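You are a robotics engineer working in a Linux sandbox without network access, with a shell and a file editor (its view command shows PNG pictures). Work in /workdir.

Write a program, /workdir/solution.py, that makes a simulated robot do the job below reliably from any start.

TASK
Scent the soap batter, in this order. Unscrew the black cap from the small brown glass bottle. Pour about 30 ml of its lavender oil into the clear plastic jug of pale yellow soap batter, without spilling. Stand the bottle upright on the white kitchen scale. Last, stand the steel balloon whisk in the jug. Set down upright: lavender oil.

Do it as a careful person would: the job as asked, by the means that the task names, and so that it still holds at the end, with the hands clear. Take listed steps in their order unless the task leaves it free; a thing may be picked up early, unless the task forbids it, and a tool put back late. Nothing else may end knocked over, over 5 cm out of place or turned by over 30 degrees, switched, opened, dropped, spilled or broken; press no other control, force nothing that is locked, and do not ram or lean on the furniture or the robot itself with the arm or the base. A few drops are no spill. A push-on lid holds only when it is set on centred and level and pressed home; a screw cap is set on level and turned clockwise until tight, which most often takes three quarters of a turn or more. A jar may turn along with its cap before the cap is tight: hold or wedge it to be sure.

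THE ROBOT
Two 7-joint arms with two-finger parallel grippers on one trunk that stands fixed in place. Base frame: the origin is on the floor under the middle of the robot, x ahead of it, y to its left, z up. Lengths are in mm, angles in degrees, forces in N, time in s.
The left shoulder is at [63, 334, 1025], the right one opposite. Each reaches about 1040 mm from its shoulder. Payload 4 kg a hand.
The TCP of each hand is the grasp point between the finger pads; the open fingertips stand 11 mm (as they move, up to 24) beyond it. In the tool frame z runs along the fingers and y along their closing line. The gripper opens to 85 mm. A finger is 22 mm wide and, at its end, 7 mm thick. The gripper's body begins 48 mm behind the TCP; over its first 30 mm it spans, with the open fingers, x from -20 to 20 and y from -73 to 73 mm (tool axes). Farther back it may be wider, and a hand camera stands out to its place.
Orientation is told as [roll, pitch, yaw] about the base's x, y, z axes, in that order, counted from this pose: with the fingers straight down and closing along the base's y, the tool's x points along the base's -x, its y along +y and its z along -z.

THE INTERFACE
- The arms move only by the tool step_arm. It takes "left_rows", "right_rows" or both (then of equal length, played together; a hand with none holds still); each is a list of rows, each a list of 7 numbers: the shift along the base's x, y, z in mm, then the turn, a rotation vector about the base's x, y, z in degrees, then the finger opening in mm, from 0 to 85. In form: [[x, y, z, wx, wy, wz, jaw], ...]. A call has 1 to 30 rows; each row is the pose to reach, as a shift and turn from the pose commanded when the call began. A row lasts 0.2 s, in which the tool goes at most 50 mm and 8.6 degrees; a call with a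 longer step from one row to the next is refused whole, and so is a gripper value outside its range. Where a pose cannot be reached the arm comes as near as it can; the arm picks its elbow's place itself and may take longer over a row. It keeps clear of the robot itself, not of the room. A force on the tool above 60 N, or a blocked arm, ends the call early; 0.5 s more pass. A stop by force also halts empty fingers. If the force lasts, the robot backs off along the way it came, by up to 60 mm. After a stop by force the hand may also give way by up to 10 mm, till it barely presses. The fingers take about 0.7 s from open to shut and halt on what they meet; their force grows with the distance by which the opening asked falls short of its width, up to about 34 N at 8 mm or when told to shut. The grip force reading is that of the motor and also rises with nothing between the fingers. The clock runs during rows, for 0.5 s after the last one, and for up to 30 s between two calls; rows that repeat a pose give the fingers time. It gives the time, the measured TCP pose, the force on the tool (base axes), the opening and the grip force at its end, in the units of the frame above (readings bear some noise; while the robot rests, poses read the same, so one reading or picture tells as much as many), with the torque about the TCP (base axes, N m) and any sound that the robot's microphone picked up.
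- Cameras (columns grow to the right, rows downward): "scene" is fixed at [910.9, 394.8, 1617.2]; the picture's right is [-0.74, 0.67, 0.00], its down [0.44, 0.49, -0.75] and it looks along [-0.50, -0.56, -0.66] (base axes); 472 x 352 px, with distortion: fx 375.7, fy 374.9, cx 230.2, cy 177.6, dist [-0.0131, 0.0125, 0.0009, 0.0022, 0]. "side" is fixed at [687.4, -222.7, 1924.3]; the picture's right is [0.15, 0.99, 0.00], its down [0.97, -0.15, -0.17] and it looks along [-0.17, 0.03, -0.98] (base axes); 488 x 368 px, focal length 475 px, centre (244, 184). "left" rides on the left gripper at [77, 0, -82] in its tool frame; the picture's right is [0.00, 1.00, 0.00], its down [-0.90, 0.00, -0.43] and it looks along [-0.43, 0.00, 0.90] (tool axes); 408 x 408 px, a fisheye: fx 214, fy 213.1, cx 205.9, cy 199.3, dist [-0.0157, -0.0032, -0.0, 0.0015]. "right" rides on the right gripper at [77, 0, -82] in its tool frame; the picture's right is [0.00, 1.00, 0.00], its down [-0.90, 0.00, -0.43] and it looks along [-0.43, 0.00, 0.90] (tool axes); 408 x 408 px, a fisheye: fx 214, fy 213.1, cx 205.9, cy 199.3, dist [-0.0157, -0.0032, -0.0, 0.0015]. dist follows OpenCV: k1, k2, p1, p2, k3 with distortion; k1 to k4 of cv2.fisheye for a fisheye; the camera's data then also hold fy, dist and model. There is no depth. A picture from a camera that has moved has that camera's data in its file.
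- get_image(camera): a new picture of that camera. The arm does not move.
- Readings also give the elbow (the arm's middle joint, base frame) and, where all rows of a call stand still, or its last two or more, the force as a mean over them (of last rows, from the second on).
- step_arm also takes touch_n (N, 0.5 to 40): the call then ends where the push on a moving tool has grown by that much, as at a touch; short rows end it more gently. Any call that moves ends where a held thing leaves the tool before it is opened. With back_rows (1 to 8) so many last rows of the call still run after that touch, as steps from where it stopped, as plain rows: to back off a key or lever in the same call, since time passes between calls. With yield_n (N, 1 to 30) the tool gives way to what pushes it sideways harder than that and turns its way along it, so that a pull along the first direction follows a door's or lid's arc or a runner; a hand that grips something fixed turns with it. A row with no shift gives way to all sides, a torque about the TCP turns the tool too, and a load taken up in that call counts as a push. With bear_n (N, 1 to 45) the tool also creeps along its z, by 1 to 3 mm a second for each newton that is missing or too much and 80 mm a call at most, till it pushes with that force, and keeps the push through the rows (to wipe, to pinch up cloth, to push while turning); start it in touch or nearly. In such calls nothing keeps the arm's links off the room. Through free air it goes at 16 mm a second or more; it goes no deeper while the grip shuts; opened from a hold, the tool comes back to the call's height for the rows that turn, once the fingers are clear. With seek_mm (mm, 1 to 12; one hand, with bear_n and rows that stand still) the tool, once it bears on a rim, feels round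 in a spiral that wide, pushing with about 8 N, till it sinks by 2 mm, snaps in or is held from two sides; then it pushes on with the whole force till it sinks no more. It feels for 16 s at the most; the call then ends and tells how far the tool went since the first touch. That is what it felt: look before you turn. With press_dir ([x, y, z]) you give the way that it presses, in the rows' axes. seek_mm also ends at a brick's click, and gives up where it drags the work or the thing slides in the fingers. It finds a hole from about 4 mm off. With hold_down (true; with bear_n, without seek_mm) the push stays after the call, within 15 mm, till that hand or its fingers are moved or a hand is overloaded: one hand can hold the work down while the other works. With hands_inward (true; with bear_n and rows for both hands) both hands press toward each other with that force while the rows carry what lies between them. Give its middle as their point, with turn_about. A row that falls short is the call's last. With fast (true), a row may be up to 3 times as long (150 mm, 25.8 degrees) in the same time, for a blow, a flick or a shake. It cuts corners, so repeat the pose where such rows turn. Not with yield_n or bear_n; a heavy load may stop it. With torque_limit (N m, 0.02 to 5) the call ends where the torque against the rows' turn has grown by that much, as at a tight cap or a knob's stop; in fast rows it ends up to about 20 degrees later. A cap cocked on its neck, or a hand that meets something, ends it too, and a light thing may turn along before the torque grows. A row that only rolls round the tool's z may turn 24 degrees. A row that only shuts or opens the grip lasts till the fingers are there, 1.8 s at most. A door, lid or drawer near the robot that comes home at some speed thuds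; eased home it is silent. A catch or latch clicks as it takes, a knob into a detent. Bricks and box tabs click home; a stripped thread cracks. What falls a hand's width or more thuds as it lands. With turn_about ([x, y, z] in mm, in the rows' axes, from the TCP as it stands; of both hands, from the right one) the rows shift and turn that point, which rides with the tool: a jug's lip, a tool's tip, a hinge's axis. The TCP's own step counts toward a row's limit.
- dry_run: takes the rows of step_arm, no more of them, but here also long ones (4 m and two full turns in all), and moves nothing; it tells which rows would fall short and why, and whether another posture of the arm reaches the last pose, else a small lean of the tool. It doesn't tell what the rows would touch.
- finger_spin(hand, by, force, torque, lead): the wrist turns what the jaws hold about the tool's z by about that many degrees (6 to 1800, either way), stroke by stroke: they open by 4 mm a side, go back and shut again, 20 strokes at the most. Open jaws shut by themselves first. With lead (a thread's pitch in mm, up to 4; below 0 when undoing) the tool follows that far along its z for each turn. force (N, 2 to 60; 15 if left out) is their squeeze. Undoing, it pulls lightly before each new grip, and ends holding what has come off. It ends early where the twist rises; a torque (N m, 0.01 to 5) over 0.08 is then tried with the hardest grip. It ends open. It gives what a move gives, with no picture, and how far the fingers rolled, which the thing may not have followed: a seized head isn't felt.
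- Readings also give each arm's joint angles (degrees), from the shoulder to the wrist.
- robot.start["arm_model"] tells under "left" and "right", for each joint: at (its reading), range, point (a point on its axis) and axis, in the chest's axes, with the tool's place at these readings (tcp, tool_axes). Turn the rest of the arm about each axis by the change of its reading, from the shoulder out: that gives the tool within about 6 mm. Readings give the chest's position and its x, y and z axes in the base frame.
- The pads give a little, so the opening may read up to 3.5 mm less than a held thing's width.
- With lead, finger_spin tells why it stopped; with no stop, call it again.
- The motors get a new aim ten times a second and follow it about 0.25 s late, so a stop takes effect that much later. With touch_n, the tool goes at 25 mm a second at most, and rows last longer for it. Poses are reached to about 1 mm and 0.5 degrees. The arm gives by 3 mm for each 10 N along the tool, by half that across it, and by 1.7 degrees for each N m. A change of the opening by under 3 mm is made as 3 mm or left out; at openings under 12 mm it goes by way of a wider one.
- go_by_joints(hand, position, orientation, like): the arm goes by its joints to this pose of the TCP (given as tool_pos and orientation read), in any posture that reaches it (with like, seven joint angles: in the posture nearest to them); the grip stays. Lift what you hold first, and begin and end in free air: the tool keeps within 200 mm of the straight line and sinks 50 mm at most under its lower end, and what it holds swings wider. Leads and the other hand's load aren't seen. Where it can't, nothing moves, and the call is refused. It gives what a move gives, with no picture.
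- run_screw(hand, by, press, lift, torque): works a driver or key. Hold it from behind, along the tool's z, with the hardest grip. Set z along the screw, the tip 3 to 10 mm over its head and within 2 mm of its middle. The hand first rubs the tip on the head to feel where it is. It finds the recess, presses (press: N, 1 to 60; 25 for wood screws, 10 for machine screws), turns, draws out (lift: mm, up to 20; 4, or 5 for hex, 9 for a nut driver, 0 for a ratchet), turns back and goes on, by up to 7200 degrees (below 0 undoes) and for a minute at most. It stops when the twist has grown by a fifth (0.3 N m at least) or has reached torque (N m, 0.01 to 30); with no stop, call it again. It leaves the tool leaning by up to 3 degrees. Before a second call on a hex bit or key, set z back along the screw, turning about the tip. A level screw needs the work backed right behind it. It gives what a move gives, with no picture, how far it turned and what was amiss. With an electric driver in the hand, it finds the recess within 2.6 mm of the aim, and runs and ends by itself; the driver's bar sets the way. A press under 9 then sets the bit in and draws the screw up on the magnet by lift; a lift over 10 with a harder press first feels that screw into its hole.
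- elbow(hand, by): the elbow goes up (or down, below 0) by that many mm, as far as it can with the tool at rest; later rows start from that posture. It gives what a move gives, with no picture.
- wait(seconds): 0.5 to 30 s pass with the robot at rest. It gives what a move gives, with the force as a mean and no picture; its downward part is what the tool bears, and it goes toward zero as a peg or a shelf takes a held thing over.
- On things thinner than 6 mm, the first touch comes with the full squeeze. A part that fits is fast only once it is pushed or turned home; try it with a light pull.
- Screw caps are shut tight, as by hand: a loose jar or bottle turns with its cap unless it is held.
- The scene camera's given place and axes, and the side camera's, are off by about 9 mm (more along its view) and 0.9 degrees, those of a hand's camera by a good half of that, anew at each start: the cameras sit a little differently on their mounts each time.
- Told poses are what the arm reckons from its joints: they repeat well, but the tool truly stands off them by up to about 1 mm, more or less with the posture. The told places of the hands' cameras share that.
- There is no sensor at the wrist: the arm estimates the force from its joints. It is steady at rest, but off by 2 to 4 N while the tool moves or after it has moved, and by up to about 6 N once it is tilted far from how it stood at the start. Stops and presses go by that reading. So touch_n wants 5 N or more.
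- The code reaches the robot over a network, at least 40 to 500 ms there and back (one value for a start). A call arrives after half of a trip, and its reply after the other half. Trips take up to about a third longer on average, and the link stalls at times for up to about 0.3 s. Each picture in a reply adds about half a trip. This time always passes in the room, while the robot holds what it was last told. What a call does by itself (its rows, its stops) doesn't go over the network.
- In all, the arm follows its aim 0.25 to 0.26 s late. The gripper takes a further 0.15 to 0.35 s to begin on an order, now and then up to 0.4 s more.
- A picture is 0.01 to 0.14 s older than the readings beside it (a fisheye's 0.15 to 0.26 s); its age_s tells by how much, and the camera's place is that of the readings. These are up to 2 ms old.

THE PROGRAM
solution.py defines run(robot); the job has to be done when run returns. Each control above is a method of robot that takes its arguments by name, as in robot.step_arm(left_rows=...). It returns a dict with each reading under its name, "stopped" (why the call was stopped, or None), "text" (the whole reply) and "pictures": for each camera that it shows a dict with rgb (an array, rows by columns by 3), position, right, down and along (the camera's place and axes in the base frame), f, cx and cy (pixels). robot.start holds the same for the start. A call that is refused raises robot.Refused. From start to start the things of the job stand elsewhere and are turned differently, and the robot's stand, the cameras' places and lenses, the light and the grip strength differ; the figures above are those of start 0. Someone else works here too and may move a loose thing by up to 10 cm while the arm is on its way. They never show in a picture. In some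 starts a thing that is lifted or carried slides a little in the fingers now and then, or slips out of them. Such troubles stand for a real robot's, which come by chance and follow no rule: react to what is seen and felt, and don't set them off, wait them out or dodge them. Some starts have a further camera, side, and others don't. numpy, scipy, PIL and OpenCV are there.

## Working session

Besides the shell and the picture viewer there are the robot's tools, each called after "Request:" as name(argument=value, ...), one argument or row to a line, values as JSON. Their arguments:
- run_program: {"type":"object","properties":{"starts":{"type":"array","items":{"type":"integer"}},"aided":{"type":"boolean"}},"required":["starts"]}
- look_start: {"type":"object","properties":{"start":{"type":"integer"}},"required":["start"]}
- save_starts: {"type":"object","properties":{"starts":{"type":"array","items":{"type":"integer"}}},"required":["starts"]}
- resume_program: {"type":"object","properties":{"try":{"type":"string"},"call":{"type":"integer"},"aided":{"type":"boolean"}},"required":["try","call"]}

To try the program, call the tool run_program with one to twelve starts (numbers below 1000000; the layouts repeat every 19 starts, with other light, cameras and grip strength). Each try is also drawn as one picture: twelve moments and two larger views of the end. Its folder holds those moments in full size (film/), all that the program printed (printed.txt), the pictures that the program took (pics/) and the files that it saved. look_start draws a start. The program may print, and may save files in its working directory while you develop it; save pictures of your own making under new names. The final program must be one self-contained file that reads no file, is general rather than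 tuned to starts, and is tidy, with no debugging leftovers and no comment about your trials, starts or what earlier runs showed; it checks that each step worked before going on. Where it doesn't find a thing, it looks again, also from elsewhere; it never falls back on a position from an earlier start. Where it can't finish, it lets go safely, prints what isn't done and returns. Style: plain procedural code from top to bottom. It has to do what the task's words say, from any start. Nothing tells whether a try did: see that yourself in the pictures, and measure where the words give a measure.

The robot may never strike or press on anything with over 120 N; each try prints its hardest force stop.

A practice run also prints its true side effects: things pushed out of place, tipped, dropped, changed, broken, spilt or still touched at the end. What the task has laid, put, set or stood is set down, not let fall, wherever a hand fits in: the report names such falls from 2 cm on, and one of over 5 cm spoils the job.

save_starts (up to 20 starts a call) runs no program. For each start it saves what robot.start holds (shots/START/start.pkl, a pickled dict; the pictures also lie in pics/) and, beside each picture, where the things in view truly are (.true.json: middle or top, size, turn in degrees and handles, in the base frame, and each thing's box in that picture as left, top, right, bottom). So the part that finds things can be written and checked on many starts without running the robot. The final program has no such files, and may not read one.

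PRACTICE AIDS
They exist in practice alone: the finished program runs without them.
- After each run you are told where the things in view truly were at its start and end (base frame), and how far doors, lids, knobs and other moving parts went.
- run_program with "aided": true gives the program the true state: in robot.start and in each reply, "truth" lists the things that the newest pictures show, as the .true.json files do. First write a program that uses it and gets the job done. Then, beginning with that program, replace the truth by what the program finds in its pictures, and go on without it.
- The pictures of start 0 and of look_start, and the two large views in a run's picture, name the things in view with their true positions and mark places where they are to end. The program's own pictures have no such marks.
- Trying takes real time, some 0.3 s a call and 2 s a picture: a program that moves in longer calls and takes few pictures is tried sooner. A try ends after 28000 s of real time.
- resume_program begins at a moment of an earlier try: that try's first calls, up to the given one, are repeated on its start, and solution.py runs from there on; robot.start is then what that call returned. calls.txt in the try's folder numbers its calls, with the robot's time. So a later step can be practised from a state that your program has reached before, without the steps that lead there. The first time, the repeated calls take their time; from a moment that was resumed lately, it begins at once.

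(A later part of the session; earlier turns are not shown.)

Request:
run_program(
  starts=[33,35,36,37,38,39,40,41,42,43,44,45],
  aided=true,
)

```text
start 33: the program ran to its end; ended at 472 s after 255 calls; force stops 0; side effects: none; picture: runs/014_start33/film.png
truly, at the start (base frame, mm): lavender oil bottle middle [482.0, -57.0, 842.0], turned 20.0 degrees; plastic funnel jug middle [396.0, -223.0, 860.0], turned 68.0 degrees; kitchen scale pan top [448.0, 180.0, 818.0], turned -90.0 degrees; large balloon whisk middle [723.0, -167.0, 817.0], turned 90.0 degrees; lavender oil bottle cap middle [482.0, -57.0, 880.0], turned 20.0 degrees; kitchen scale tare button middle [344.0, 125.0, 819.0], slid to -0.0 (shut 0.0, open 2.0); kitchen scale middle [430.0, 180.0, 809.0], turned -90.0 degrees; steel measuring tablespoon middle [592.0, 139.0, 804.0], turned -82.0 degrees; alcohol spray bottle trigger middle [760.0, 230.0, 980.0], turned to -0.0 degrees (shut 0.0, open 20.0)
truly, at the end (base frame, mm): lavender oil bottle middle [449.0, 188.0, 860.0], turned 35.0 degrees; plastic funnel jug middle [396.0, -223.0, 860.0], turned 68.0 degrees; kitchen scale pan top [448.0, 180.0, 818.0], turned -90.0 degrees; large balloon whisk middle [406.0, -197.0, 892.0], turned -113.0 degrees; kitchen scale tare button middle [344.0, 125.0, 819.0], slid to -0.0 (shut 0.0, open 2.0); kitchen scale middle [430.0, 180.0, 809.0], turned -90.0 degrees; lavender oil bottle cap middle [595.0, -171.0, 808.0], turned -12.0 degrees; steel measuring tablespoon middle [592.0, 139.0, 804.0], turned -82.0 degrees; alcohol spray bottle trigger middle [760.0, 230.0, 980.0], turned to -0.0 degrees (shut 0.0, open 20.0); alcohol spray bottle middle [760.0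, 200.0, 912.0], turned -90.0 degrees
truly, parts that move: kitchen scale tare button slides from 0 (shut) to 2 (open) mm: -0 at the start, -0 to -0 on the way, -0 at the end; alcohol spray bottle trigger turns from 0 (shut) to 20 (open) degrees: -0 at the start, -0 to -0 on the way, -0 at the end; turbo button slides from 0 (shut) to 2 (open) mm: -0 at the start, -0 to -0 on the way, -0 at the end; blend button slides from 0 (shut) to 2 (open) mm: -0 at the start, -0 to -0 on the way, -0 at the end; mixing disc turns from 0 (shut) to 360 (open) degrees: 0 at the start, 0 to 0 on the way, 0 at the end
Done, with about 30 ml of oil poured.
flow -9 -9 -9 -9 -9 -9 -9 -9 -9 -9 -9 4 9 9 9 9 9 8 8 7 to 88.0

start 35: the program ran to its end; ended at 521 s after 277 calls; force stops 0; side effects: none; picture: runs/014_start35/film.png
truly, at the start (base frame, mm): lavender oil bottle middle [481.0, -7.0, 842.0], turned -63.0 degrees; plastic funnel jug middle [470.0, -364.0, 860.0], turned -11.0 degrees; kitchen scale pan top [548.0, 180.0, 818.0], turned -90.0 degrees; large balloon whisk middle [864.0, -223.0, 817.0], turned -58.0 degrees; lavender oil bottle cap middle [481.0, -7.0, 880.0], turned -63.0 degrees; kitchen scale tare button middle [444.0, 125.0, 819.0], slid to -0.0 (shut 0.0, open 2.0); kitchen scale middle [530.0, 180.0, 809.0], turned -90.0 degrees; steel measuring tablespoon middle [692.0, 139.0, 804.0], turned -82.0 degrees
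truly, at the end (base frame, mm): lavender oil bottle middle [549.0, 189.0, 860.0], turned -44.0 degrees; plastic funnel jug middle [470.0, -364.0, 860.0], turned -11.0 degrees; kitchen scale pan top [548.0, 180.0, 818.0], turned -90.0 degrees; large balloon whisk middle [485.0, -345.0, 892.0], turned -120.0 degrees; lavender oil bottle cap middle [595.0, -120.0, 807.0], turned -92.0 degrees; kitchen scale middle [530.0, 180.0, 809.0], turned -90.0 degrees; steel measuring tablespoon middle [692.0, 139.0, 804.0], turned -82.0 degrees
truly, parts that move: kitchen scale tare button slides from 0 (shut) to 2 (open) mm: -0 at the start, -0 to -0 on the way, -0 at the end; alcohol spray bottle trigger turns from 0 (shut) to 20 (open) degrees: -0 at the start, -0 to -0 on the way, -0 at the end; turbo button slides from 0 (shut) to 2 (open) mm: -0 at the start, -0 to -0 on the way, -0 at the end; mixing disc turns from 0 (shut) to 360 (open) degrees: 0 at the start, 0 to 0 on the way, -0 at the end; blend button slides from 0 (shut) to 2 (open) mm: -0 at the start, -0 to -0 on the way, -0 at the end
Done, with about 30 ml of oil poured.
flow -9 -9 -9 -2 -4 6 -9 -9 -9 -9 -9 -9 9 6 9 9 9 9 9 8 9 to 90.0

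start 36: the program ran to its end; ended at 529 s after 250 calls; force stops 0; side effects: none; picture: runs/014_start36/film.png
truly, at the start (base frame, mm): lavender oil bottle middle [524.0, -97.0, 842.0], turned 132.0 degrees; plastic funnel jug middle [459.0, -334.0, 860.0], turned -20.0 degrees; kitchen scale pan top [498.0, 130.0, 818.0], turned -90.0 degrees; large balloon whisk middle [679.0, -112.0, 817.0], turned -19.0 degrees; kitchen scale tare button middle [394.0, 75.0, 819.0], slid to -0.0 (shut 0.0, open 2.0); kitchen scale middle [480.0, 130.0, 809.0], turned -90.0 degrees; lavender oil bottle cap middle [524.0, -97.0, 880.0], turned 132.0 degrees; steel measuring tablespoon middle [642.0, 89.0, 804.0], turned -82.0 degrees; alcohol spray bottle trigger middle [810.0, 180.0, 980.0], turned to -0.0 degrees (shut 0.0, open 20.0); alcohol spray bottle middle [810.0, 150.0, 912.0], turned -90.0 degrees
truly, at the end (base frame, mm): lavender oil bottle middle [523.0, -99.0, 842.0], turned 130.0 degrees; plastic funnel jug middle [459.0, -334.0, 860.0], turned -20.0 degrees; kitchen scale pan top [498.0, 130.0, 818.0], turned -90.0 degrees; large balloon whisk middle [679.0, -112.0, 817.0], turned -19.0 degrees; kitchen scale tare button middle [394.0, 75.0, 819.0], slid to -0.0 (shut 0.0, open 2.0); lavender oil bottle cap middle [686.0, -232.0, 808.0], turned 101.0 degrees; kitchen scale middle [480.0, 130.0, 809.0], turned -90.0 degrees; steel measuring tablespoon middle [642.0, 89.0, 804.0], turned -82.0 degrees; alcohol spray bottle trigger middle [810.0, 180.0, 980.0], turned to -0.0 degrees (shut 0.0, open 20.0); alcohol spray bottle middle [810.0, 150.0, 912.0], turned -90.0 degrees; kraft paper sheet middle [836.0, -395.0, 800.0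], its own corners [[611.0, -16.0, 800.0], [601.0, -766.0, 800.0], [1061.0, -773.0, 800.0], [1071.0, -23.0, 800.0]], 100% lying open
truly, parts that move: kitchen scale tare button slides from 0 (shut) to 2 (open) mm: -0 at the start, -0 to -0 on the way, -0 at the end; alcohol spray bottle trigger turns from 0 (shut) to 20 (open) degrees: -0 at the start, -0 to -0 on the way, -0 at the end; turbo button slides from 0 (shut) to 2 (open) mm: -0 at the start, -0 to -0 on the way, -0 at the end; blend button slides from 0 (shut) to 2 (open) mm: -0 at the start, -0 to -0 on the way, -0 at the end
Trouble in 'pour the oil': the scale is not seen where it was
Trouble in 'pour the oil': the scale is not seen where it was
Trouble in 'pour the oil': the scale is not seen where it was
Trouble in 'pour the oil': the scale is not seen where it was
Trouble in 'pour the oil': the scale is not seen where it was
Not done: pour the oil; stand the bottle on the scale; stand the whisk in the jug
flow  to 48.0

start 37: the program ran to its end; ended at 473 s after 317 calls; force stops 0; side effects: none; picture: runs/014_start37/film.png
truly, at the start (base frame, mm): lavender oil bottle middle [425.0, -115.0, 842.0], turned -7.0 degrees; plastic funnel jug middle [482.0, -336.0, 860.0], turned -158.0 degrees; kitchen scale pan top [548.0, 180.0, 818.0], turned -90.0 degrees; large balloon whisk middle [777.0, -250.0, 817.0], turned -148.0 degrees; lavender oil bottle cap middle [425.0, -115.0, 880.0], turned -7.0 degrees; kitchen scale tare button middle [444.0, 125.0, 819.0], slid to -0.0 (shut 0.0, open 2.0); kitchen scale middle [530.0, 180.0, 809.0], turned -90.0 degrees
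truly, at the end (base frame, mm): lavender oil bottle middle [549.0, 182.0, 860.0], turned 23.0 degrees; plastic funnel jug middle [482.0, -336.0, 860.0], turned -158.0 degrees; kitchen scale pan top [548.0, 180.0, 818.0], turned -90.0 degrees; large balloon whisk middle [473.0, -315.0, 893.0], turned -76.0 degrees; lavender oil bottle cap middle [615.0, -205.0, 807.0], turned -23.0 degrees; kitchen scale tare button middle [444.0, 125.0, 819.0], slid to -0.0 (shut 0.0, open 2.0); kitchen scale middle [530.0, 180.0, 809.0], turned -90.0 degrees; steel measuring tablespoon middle [692.0, 139.0, 804.0], turned -82.0 degrees
truly, parts that move: kitchen scale tare button slides from 0 (shut) to 2 (open) mm: -0 at the start, -0 to -0 on the way, -0 at the end; alcohol spray bottle trigger turns from 0 (shut) to 20 (open) degrees: -0 at the start, -0 to -0 on the way, -0 at the end; turbo button slides from 0 (shut) to 2 (open) mm: -0 at the start, -0 to -0 on the way, -0 at the end; mixing disc turns from 0 (shut) to 360 (open) degrees: 0 at the start, 0 to 0 on the way, -0 at the end; blend button slides from 0 (shut) to 2 (open) mm: -0 at the start, -0 to -0 on the way, -0 at the end
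NOTE 168.9 pour_oil/stand_bottle_on_scale/bring_bottle_over/carry_bottle/move/step ['stopped in row 8 (left hand): the held thing left the tool; the commanded pose is now the measured one']
Trouble in 'pour the oil': stopped in row 8 (left hand): the held thing left the tool; the commanded pose is now the measured one
NOTE 259.1 pour_oil/pour_oil/carry_bottle/move/step ['stopped in row 7 (left hand): the held thing left the tool; the commanded pose is now the measured one']
Trouble in 'pour the oil': stopped in row 7 (left hand): the held thing left the tool; the commanded pose is now the measured one
Done, with about 30 ml of oil poured.
flow -9 -9 -9 -9 -9 -9 -9 -9 -9 -9 -2 -7 9 8 6 9 8 8 9 9 6 to 90.0

start 38: the program ran to its end; ended at 452 s after 272 calls; force stops 0; side effects: none; picture: runs/014_start38/film.png
truly, at the start (base frame, mm): lavender oil bottle middle [614.0, -8.0, 842.0], turned -10.0 degrees; plastic funnel jug middle [536.0, -471.0, 860.0], turned 142.0 degrees; kitchen scale pan top [548.0, 130.0, 818.0], turned -90.0 degrees; large balloon whisk middle [720.0, -181.0, 817.0], turned -144.0 degrees; kitchen scale tare button middle [444.0, 75.0, 819.0], slid to -0.0 (shut 0.0, open 2.0); lavender oil bottle cap middle [614.0, -8.0, 880.0], turned -10.0 degrees; kitchen scale middle [530.0, 130.0, 809.0], turned -90.0 degrees; steel measuring tablespoon middle [692.0, 89.0, 804.0], turned -82.0 degrees; alcohol spray bottle trigger middle [860.0, 181.0, 980.0], turned to -0.0 degrees (shut 0.0, open 20.0)
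truly, at the end (base frame, mm): lavender oil bottle middle [549.0, 136.0, 860.0], turned -36.0 degrees; plastic funnel jug middle [536.0, -471.0, 860.0], turned 142.0 degrees; kitchen scale pan top [548.0, 130.0, 818.0], turned -90.0 degrees; large balloon whisk middle [543.0, -447.0, 893.0], turned -115.0 degrees; lavender oil bottle cap middle [509.0, -131.0, 807.0], turned -41.0 degrees; kitchen scale tare button middle [444.0, 75.0, 819.0], slid to -0.0 (shut 0.0, open 2.0); steel measuring tablespoon middle [692.0, 89.0, 804.0], turned -82.0 degrees; kitchen scale middle [530.0, 130.0, 809.0], turned -90.0 degrees
truly, parts that move: kitchen scale tare button slides from 0 (shut) to 2 (open) mm: -0 at the start, -0 to -0 on the way, -0 at the end; alcohol spray bottle trigger turns from 0 (shut) to 20 (open) degrees: -0 at the start, -0 to -0 on the way, -0 at the end; turbo button slides from 0 (shut) to 2 (open) mm: -0 at the start, -0 to -0 on the way, -0 at the end; mixing disc turns from 0 (shut) to 360 (open) degrees: -0 at the start, -0 to -0 on the way, -0 at the end; blend button slides from 0 (shut) to 2 (open) mm: -0 at the start, -0 to -0 on the way, -0 at the end
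NOTE 387.6 stand_whisk_in_jug/move/step ['stopped in row 5 (right hand): the held thing left the tool; the commanded pose is now the measured one']
Trouble in 'stand the whisk in the jug': stopped in row 5 (right hand): the held thing left the tool; the commanded pose is now the measured one
Done, with about 30 ml of oil poured.
flow -9 -9 -9 -9 -9 -9 -9 -9 -9 -9 -9 9 9 9 9 9 9 9 0 9 to 88.0

start 39: the program ran to its end; ended at 398 s after 250 calls; force stops 0; side effects: none; picture: runs/014_start39/film.png
truly, at the start (base frame, mm): lavender oil bottle middle [538.0, -33.0, 842.0], turned -43.0 degrees; plastic funnel jug middle [436.0, -287.0, 860.0], turned -151.0 degrees; kitchen scale pan top [498.0, 130.0, 818.0], turned -90.0 degrees; large balloon whisk middle [749.0, -337.0, 817.0], turned -81.0 degrees; lavender oil bottle cap middle [538.0, -33.0, 880.0], turned -43.0 degrees; kitchen scale tare button middle [394.0, 75.0, 819.0], slid to -0.0 (shut 0.0, open 2.0); kitchen scale middle [480.0, 130.0, 809.0], turned -90.0 degrees; steel measuring tablespoon middle [642.0, 89.0, 804.0], turned -82.0 degrees; alcohol spray bottle middle [810.0, 150.0, 912.0], turned -90.0 degrees
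truly, at the end (base frame, mm): lavender oil bottle middle [498.0, 140.0, 860.0], turned -64.0 degrees; plastic funnel jug middle [437.0, -287.0, 860.0], turned -150.0 degrees; kitchen scale pan top [498.0, 130.0, 818.0], turned -90.0 degrees; large balloon whisk middle [429.0, -266.0, 893.0], turned -75.0 degrees; kitchen scale tare button middle [394.0, 75.0, 819.0], slid to -0.0 (shut 0.0, open 2.0); kitchen scale middle [480.0, 130.0, 809.0], turned -90.0 degrees; steel measuring tablespoon middle [642.0, 89.0, 804.0], turned -82.0 degrees; lavender oil bottle cap middle [660.0, -136.0, 808.0], turned -70.0 degrees; alcohol spray bottle trigger middle [810.0, 180.0, 980.0], turned to -0.0 degrees (shut 0.0, open 20.0); alcohol spray bottle middle [810.0, 150.0, 912.0], turned -90.0 degrees
truly, parts that move: kitchen scale tare button slides from 0 (shut) to 2 (open) mm: -0 at the start, -0 to -0 on the way, -0 at the end; alcohol spray bottle trigger turns from 0 (shut) to 20 (open) degrees: -0 at the start, -0 to -0 on the way, -0 at the end; turbo button slides from 0 (shut) to 2 (open) mm: -0 at the start, -0 to -0 on the way, -0 at the end; blend button slides from 0 (shut) to 2 (open) mm: -0 at the start, -0 to -0 on the way, -0 at the end; mixing disc turns from 0 (shut) to 360 (open) degrees: 0 at the start, 0 to 0 on the way, 0 at the end
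Done, with about 30 ml of oil poured.
flow -9 -9 -9 -9 -9 -9 -9 -9 -9 -9 -9 9 9 9 9 9 8 9 9 9 to 88.0

start 40: the program ran to its end; ended at 497 s after 274 calls; force stops 0; side effects: none; picture: runs/014_start40/film.png
truly, at the start (base frame, mm): lavender oil bottle middle [452.0, 5.0, 842.0], turned -85.0 degrees; plastic funnel jug middle [461.0, -172.0, 860.0], turned 140.0 degrees; kitchen scale pan top [548.0, 180.0, 818.0], turned -90.0 degrees; large balloon whisk middle [748.0, -123.0, 817.0], turned -175.0 degrees; lavender oil bottle cap middle [452.0, 5.0, 880.0], turned -85.0 degrees; kitchen scale tare button middle [444.0, 125.0, 819.0], slid to -0.0 (shut 0.0, open 2.0); kitchen scale middle [530.0, 180.0, 809.0], turned -90.0 degrees
truly, at the end (base frame, mm): lavender oil bottle middle [547.0, 184.0, 860.0], turned -65.0 degrees; plastic funnel jug middle [460.0, -172.0, 860.0], turned 139.0 degrees; kitchen scale pan top [548.0, 180.0, 818.0], turned -90.0 degrees; large balloon whisk middle [449.0, -147.0, 892.0], turned -68.0 degrees; kitchen scale tare button middle [444.0, 125.0, 819.0], slid to -0.0 (shut 0.0, open 2.0); kitchen scale middle [530.0, 180.0, 809.0], turned -90.0 degrees; lavender oil bottle cap middle [608.0, -36.0, 807.0], turned -70.0 degrees; steel measuring tablespoon middle [692.0, 139.0, 804.0], turned -82.0 degrees; alcohol spray bottle trigger middle [860.0, 230.0, 980.0], turned to -0.0 degrees (shut 0.0, open 20.0)
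truly, parts that move: kitchen scale tare button slides from 0 (shut) to 2 (open) mm: -0 at the start, -0 to -0 on the way, -0 at the end; alcohol spray bottle trigger turns from 0 (shut) to 20 (open) degrees: -0 at the start, -0 to -0 on the way, -0 at the end; turbo button slides from 0 (shut) to 2 (open) mm: -0 at the start, -0 to -0 on the way, -0 at the end; blend button slides from 0 (shut) to 2 (open) mm: -0 at the start, -0 to -0 on the way, -0 at the end; mixing disc turns from 0 (shut) to 360 (open) degrees: 0 at the start, 0 to 0 on the way, 0 at the end
Done, with about 30 ml of oil poured.
flow -9 -6 -9 -9 -9 -9 -9 -9 -9 -9 9 -9 9 9 9 9 9 9 9 9 9 to 90.0

start 41: the program ran to its end; ended at 415 s after 256 calls; force stops 0; side effects: none; picture: runs/014_start41/film.png
truly, at the start (base frame, mm): lavender oil bottle middle [515.0, -17.0, 842.0], turned 62.0 degrees; plastic funnel jug middle [353.0, -72.0, 860.0], turned -93.0 degrees; kitchen scale pan top [448.0, 130.0, 818.0], turned -90.0 degrees; large balloon whisk middle [609.0, -236.0, 817.0], turned 54.0 degrees; lavender oil bottle cap middle [515.0, -17.0, 880.0], turned 62.0 degrees; kitchen scale middle [430.0, 130.0, 809.0], turned -90.0 degrees; kitchen scale tare button middle [344.0, 75.0, 819.0], slid to -0.0 (shut 0.0, open 2.0); alcohol spray bottle trigger middle [760.0, 180.0, 980.0], turned to -0.0 degrees (shut 0.0, open 20.0); steel measuring tablespoon middle [592.0, 89.0, 804.0], turned -82.0 degrees; alcohol spray bottle middle [760.0, 150.0, 912.0], turned -90.0 degrees
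truly, at the end (base frame, mm): lavender oil bottle middle [447.0, 136.0, 860.0], turned 62.0 degrees; plastic funnel jug middle [353.0, -72.0, 860.0], turned -93.0 degrees; kitchen scale pan top [448.0, 130.0, 818.0], turned -90.0 degrees; large balloon whisk middle [368.0, -95.0, 893.0], turned 131.0 degrees; kitchen scale tare button middle [344.0, 75.0, 819.0], slid to -0.0 (shut 0.0, open 2.0); kitchen scale middle [430.0, 130.0, 809.0], turned -90.0 degrees; steel measuring tablespoon middle [592.0, 89.0, 804.0], turned -82.0 degrees; lavender oil bottle cap middle [620.0, -75.0, 808.0], turned 77.0 degrees; alcohol spray bottle trigger middle [760.0, 180.0, 980.0], turned to -0.0 degrees (shut 0.0, open 20.0)
truly, parts that move: kitchen scale tare button slides from 0 (shut) to 2 (open) mm: -0 at the start, -0 to -0 on the way, -0 at the end; alcohol spray bottle trigger turns from 0 (shut) to 20 (open) degrees: -0 at the start, -0 to -0 on the way, -0 at the end; turbo button slides from 0 (shut) to 2 (open) mm: -0 at the start, -0 to -0 on the way, -0 at the end; blend button slides from 0 (shut) to 2 (open) mm: -0 at the start, -0 to -0 on the way, -0 at the end; mixing disc turns from 0 (shut) to 360 (open) degrees: 0 at the start, 0 to 0 on the way, 0 at the end
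Done, with about 30 ml of oil poured.
flow -9 -9 -9 -9 -9 -9 -9 -9 -9 -9 -9 -9 4 9 9 7 9 8 9 8 9 to 90.0

start 42: the program ran to its end; ended at 564 s after 283 calls; force stops 0; side effects: none; picture: runs/014_start42/film.png
truly, at the start (base frame, mm): lavender oil bottle middle [526.0, -91.0, 842.0], turned 52.0 degrees; plastic funnel jug middle [405.0, -253.0, 860.0], turned -169.0 degrees; kitchen scale pan top [498.0, 180.0, 818.0], turned -90.0 degrees; large balloon whisk middle [801.0, -124.0, 817.0], turned 99.0 degrees; kitchen scale tare button middle [394.0, 125.0, 819.0], slid to -0.0 (shut 0.0, open 2.0); lavender oil bottle cap middle [526.0, -91.0, 880.0], turned 52.0 degrees; kitchen scale middle [480.0, 180.0, 809.0], turned -90.0 degrees; steel measuring tablespoon middle [642.0, 139.0, 804.0], turned -82.0 degrees
truly, at the end (base frame, mm): lavender oil bottle middle [497.0, 191.0, 860.0], turned 49.0 degrees; plastic funnel jug middle [405.0, -253.0, 860.0], turned -169.0 degrees; kitchen scale pan top [498.0, 180.0, 818.0], turned -90.0 degrees; large balloon whisk middle [410.0, -275.0, 892.0], turned 109.0 degrees; kitchen scale tare button middle [394.0, 125.0, 819.0], slid to -0.0 (shut 0.0, open 2.0); kitchen scale middle [480.0, 180.0, 809.0], turned -90.0 degrees; steel measuring tablespoon middle [642.0, 139.0, 804.0], turned -82.0 degrees; lavender oil bottle cap middle [657.0, -180.0, 808.0], turned 25.0 degrees
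truly, parts that move: kitchen scale tare button slides from 0 (shut) to 2 (open) mm: -0 at the start, -0 to -0 on the way, -0 at the end; alcohol spray bottle trigger turns from 0 (shut) to 20 (open) degrees: -0 at the start, -0 to -0 on the way, -0 at the end; turbo button slides from 0 (shut) to 2 (open) mm: -0 at the start, -0 to -0 on the way, -0 at the end; blend button slides from 0 (shut) to 2 (open) mm: -0 at the start, -0 to -0 on the way, -0 at the end; mixing disc turns from 0 (shut) to 360 (open) degrees: 0 at the start, -0.2 to 0 on the way, -0.2 at the end
Done, with about 30 ml of oil poured.
flow -9 -9 -9 -9 -9 -9 -9 -9 -9 -9 -9 -9 -9 8 9 9 9 9 9 9 7 3 to 92.0

start 43: the program ran to its end; ended at 406 s after 259 calls; force stops 0; side effects: none; picture: runs/014_start43/film.png
truly, at the start (base frame, mm): lavender oil bottle middle [339.0, 11.0, 842.0], turned 3.0 degrees; plastic funnel jug middle [431.0, -323.0, 860.0], turned 62.0 degrees; kitchen scale pan top [448.0, 180.0, 818.0], turned -90.0 degrees; large balloon whisk middle [730.0, -142.0, 817.0], turned 137.0 degrees; lavender oil bottle cap middle [339.0, 11.0, 880.0], turned 3.0 degrees; kitchen scale tare button middle [344.0, 125.0, 819.0], slid to -0.0 (shut 0.0, open 2.0); kitchen scale middle [430.0, 180.0, 809.0], turned -90.0 degrees
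truly, at the end (base frame, mm): lavender oil bottle middle [448.0, 185.0, 860.0], turned 32.0 degrees; plastic funnel jug middle [431.0, -323.0, 860.0], turned 62.0 degrees; kitchen scale pan top [448.0, 180.0, 818.0], turned -90.0 degrees; large balloon whisk middle [443.0, -298.0, 891.0], turned -117.0 degrees; lavender oil bottle cap middle [501.0, -125.0, 807.0], turned -72.0 degrees; kitchen scale tare button middle [344.0, 125.0, 819.0], slid to -0.0 (shut 0.0, open 2.0); kitchen scale middle [430.0, 180.0, 809.0], turned -90.0 degrees; steel measuring tablespoon middle [592.0, 139.0, 804.0], turned -82.0 degrees; kraft paper sheet middle [786.0, -345.0, 800.0], its own corners [[561.0, 34.0, 800.0], [551.0, -716.0, 800.0], [1011.0, -723.0, 800.0], [1021.0, 27.0, 800.0]], 100% lying open; alcohol spray bottle trigger middle [760.0, 230.0, 980.0], turned to -0.0 degrees (shut 0.0, open 20.0); alcohol spray bottle middle [760.0, 200.0, 912.0], turned -90.0 degrees
truly, parts that move: kitchen scale tare button slides from 0 (shut) to 2 (open) mm: -0 at the start, -0 to -0 on the way, -0 at the end; alcohol spray bottle trigger turns from 0 (shut) to 20 (open) degrees: -0 at the start, -0 to -0 on the way, -0 at the end; turbo button slides from 0 (shut) to 2 (open) mm: -0 at the start, -0 to -0 on the way, -0 at the end; blend button slides from 0 (shut) to 2 (open) mm: -0 at the start, -0 to -0 on the way, -0 at the end; mixing disc turns from 0 (shut) to 360 (open) degrees: 0 at the start, 0 to 0 on the way, 0 at the end
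Done, with about 30 ml of oil poured.
flow -9 -9 -9 -9 -9 -9 -9 -9 -9 -9 -9 -9 6 8 9 9 7 9 9 9 9 to 90.0

start 44: the program ran to its end; ended at 1022 s after 512 calls; force stops 0; side effects: none; picture: runs/014_start44/film.png
truly, at the start (base frame, mm): lavender oil bottle middle [521.0, -143.0, 842.0], turned 81.0 degrees; plastic funnel jug middle [457.0, -327.0, 860.0], turned -71.0 degrees; kitchen scale pan top [498.0, 180.0, 818.0], turned -90.0 degrees; large balloon whisk middle [775.0, -210.0, 817.0], turned 96.0 degrees; kitchen scale tare button middle [394.0, 125.0, 819.0], slid to -0.0 (shut 0.0, open 2.0); lavender oil bottle cap middle [521.0, -143.0, 880.0], turned 81.0 degrees; kitchen scale middle [480.0, 180.0, 809.0], turned -90.0 degrees
truly, at the end (base frame, mm): lavender oil bottle middle [494.0, 181.0, 860.0], turned 99.0 degrees; plastic funnel jug middle [457.0, -327.0, 860.0], turned -71.0 degrees; kitchen scale pan top [498.0, 180.0, 818.0], turned -90.0 degrees; large balloon whisk middle [775.0, -210.0, 817.0], turned 96.0 degrees; kitchen scale middle [480.0, 180.0, 809.0], turned -90.0 degrees; kitchen scale tare button middle [394.0, 125.0, 819.0], slid to -0.0 (shut 0.0, open 2.0); steel measuring tablespoon middle [642.0, 139.0, 804.0], turned -82.0 degrees; alcohol spray bottle trigger middle [810.0, 231.0, 980.0], turned to -0.0 degrees (shut 0.0, open 20.0); alcohol spray bottle middle [810.0, 200.0, 912.0], turned -90.0 degrees
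truly, parts that move: kitchen scale tare button slides from 0 (shut) to 2 (open) mm: -0 at the start, -0 to -0 on the way, -0 at the end; alcohol spray bottle trigger turns from 0 (shut) to 20 (open) degrees: -0 at the start, -0 to -0 on the way, -0 at the end; turbo button slides from 0 (shut) to 2 (open) mm: -0 at the start, -0 to -0 on the way, -0 at the end; blend button slides from 0 (shut) to 2 (open) mm: -0 at the start, -0 to -0 on the way, -0 at the end; mixing disc turns from 0 (shut) to 360 (open) degrees: 0 at the start, 0 to 0 on the way, 0 at the end
Trouble in 'pour the oil': too little oil was seen to run
Trouble in 'pour the oil': too little oil was seen to run
Trouble in 'pour the oil': too little oil was seen to run
Trouble in 'pour the oil': too little oil was seen to run
Trouble in 'pour the oil': too little oil was seen to run
Not done: pour the oil; stand the bottle on the scale; stand the whisk in the jug
flow -9 -9 -9 -9 -9 -9 -9 -9 -9 -9 -9 -9 -9 8 5 -2 1 6 -8 -1 -5 -8 -9 -2 -9 -9 -9 -9 to 104.0

start 45: the program ran to its end; ended at 729 s after 389 calls; force stops 0; side effects: none; picture: runs/014_start45/film.png
truly, at the start (base frame, mm): lavender oil bottle middle [570.0, 3.0, 842.0], turned 37.0 degrees; plastic funnel jug middle [395.0, -403.0, 860.0], turned -79.0 degrees; kitchen scale pan top [498.0, 130.0, 818.0], turned -90.0 degrees; large balloon whisk middle [851.0, -381.0, 817.0], turned -97.0 degrees; kitchen scale tare button middle [394.0, 75.0, 819.0], slid to -0.0 (shut 0.0, open 2.0); lavender oil bottle cap middle [570.0, 3.0, 880.0], turned 37.0 degrees; kitchen scale middle [480.0, 130.0, 809.0], turned -90.0 degrees
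truly, at the end (base frame, mm): lavender oil bottle middle [500.0, 135.0, 860.0], turned 34.0 degrees; plastic funnel jug middle [395.0, -403.0, 860.0], turned -79.0 degrees; kitchen scale pan top [498.0, 130.0, 818.0], turned -90.0 degrees; large balloon whisk middle [391.0, -488.0, 896.0], turned 81.0 degrees
truly, parts that move: kitchen scale tare button slides from 0 (shut) to 2 (open) mm: -0 at the start, -0 to -0 on the way, -0 at the end; alcohol spray bottle trigger turns from 0 (shut) to 20 (open) degrees: -0 at the start, -0 to -0 on the way, -0 at the end; mixing disc turns from 0 (shut) to 360 (open) degrees: 0 at the start, 0 to 0 on the way, 0 at the end; turbo button slides from 0 (shut) to 2 (open) mm: -0 at the start, -0 to -0 on the way, -0 at the end; blend button slides from 0 (shut) to 2 (open) mm: -0 at the start, -0 to -0 on the way, -0 at the end
NOTE 448.1 stand_whisk_in_jug/lay_whisk_nearer/move/step ['stopped in row 22 (right hand): the held thing left the tool; the commanded pose is now the measured one']
Trouble in 'stand the whisk in the jug': stopped in row 22 (right hand): the held thing left the tool; the commanded pose is now the measured one
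NOTE 489.9 stand_whisk_in_jug/move/step ['heard: thud', 'stopped in row 13 (right hand): the held thing left the tool; the commanded pose is now the measured one']
Trouble in 'stand the whisk in the jug': stopped in row 13 (right hand): the held thing left the tool; the commanded pose is now the measured one
NOTE 525.6 stand_whisk_in_jug/move/step ['heard: thud', 'stopped in row 10 (right hand): the held thing left the tool; the commanded pose is now the measured one']
Trouble in 'stand the whisk in the jug': stopped in row 10 (right hand): the held thing left the tool; the commanded pose is now the measured one
NOTE 617.5 stand_whisk_in_jug/set_jaw/step ['heard: thud']
Trouble in 'stand the whisk in the jug': the whisk is not seen standing in the jug
Trouble in 'stand the whisk in the jug': the whisk was not found
Not done: stand the whisk in the jug
flow -9 -9 -9 -9 -9 -9 -9 -9 -9 -9 -9 -9 9 9 9 9 9 9 9 9 9 to 90.0
```

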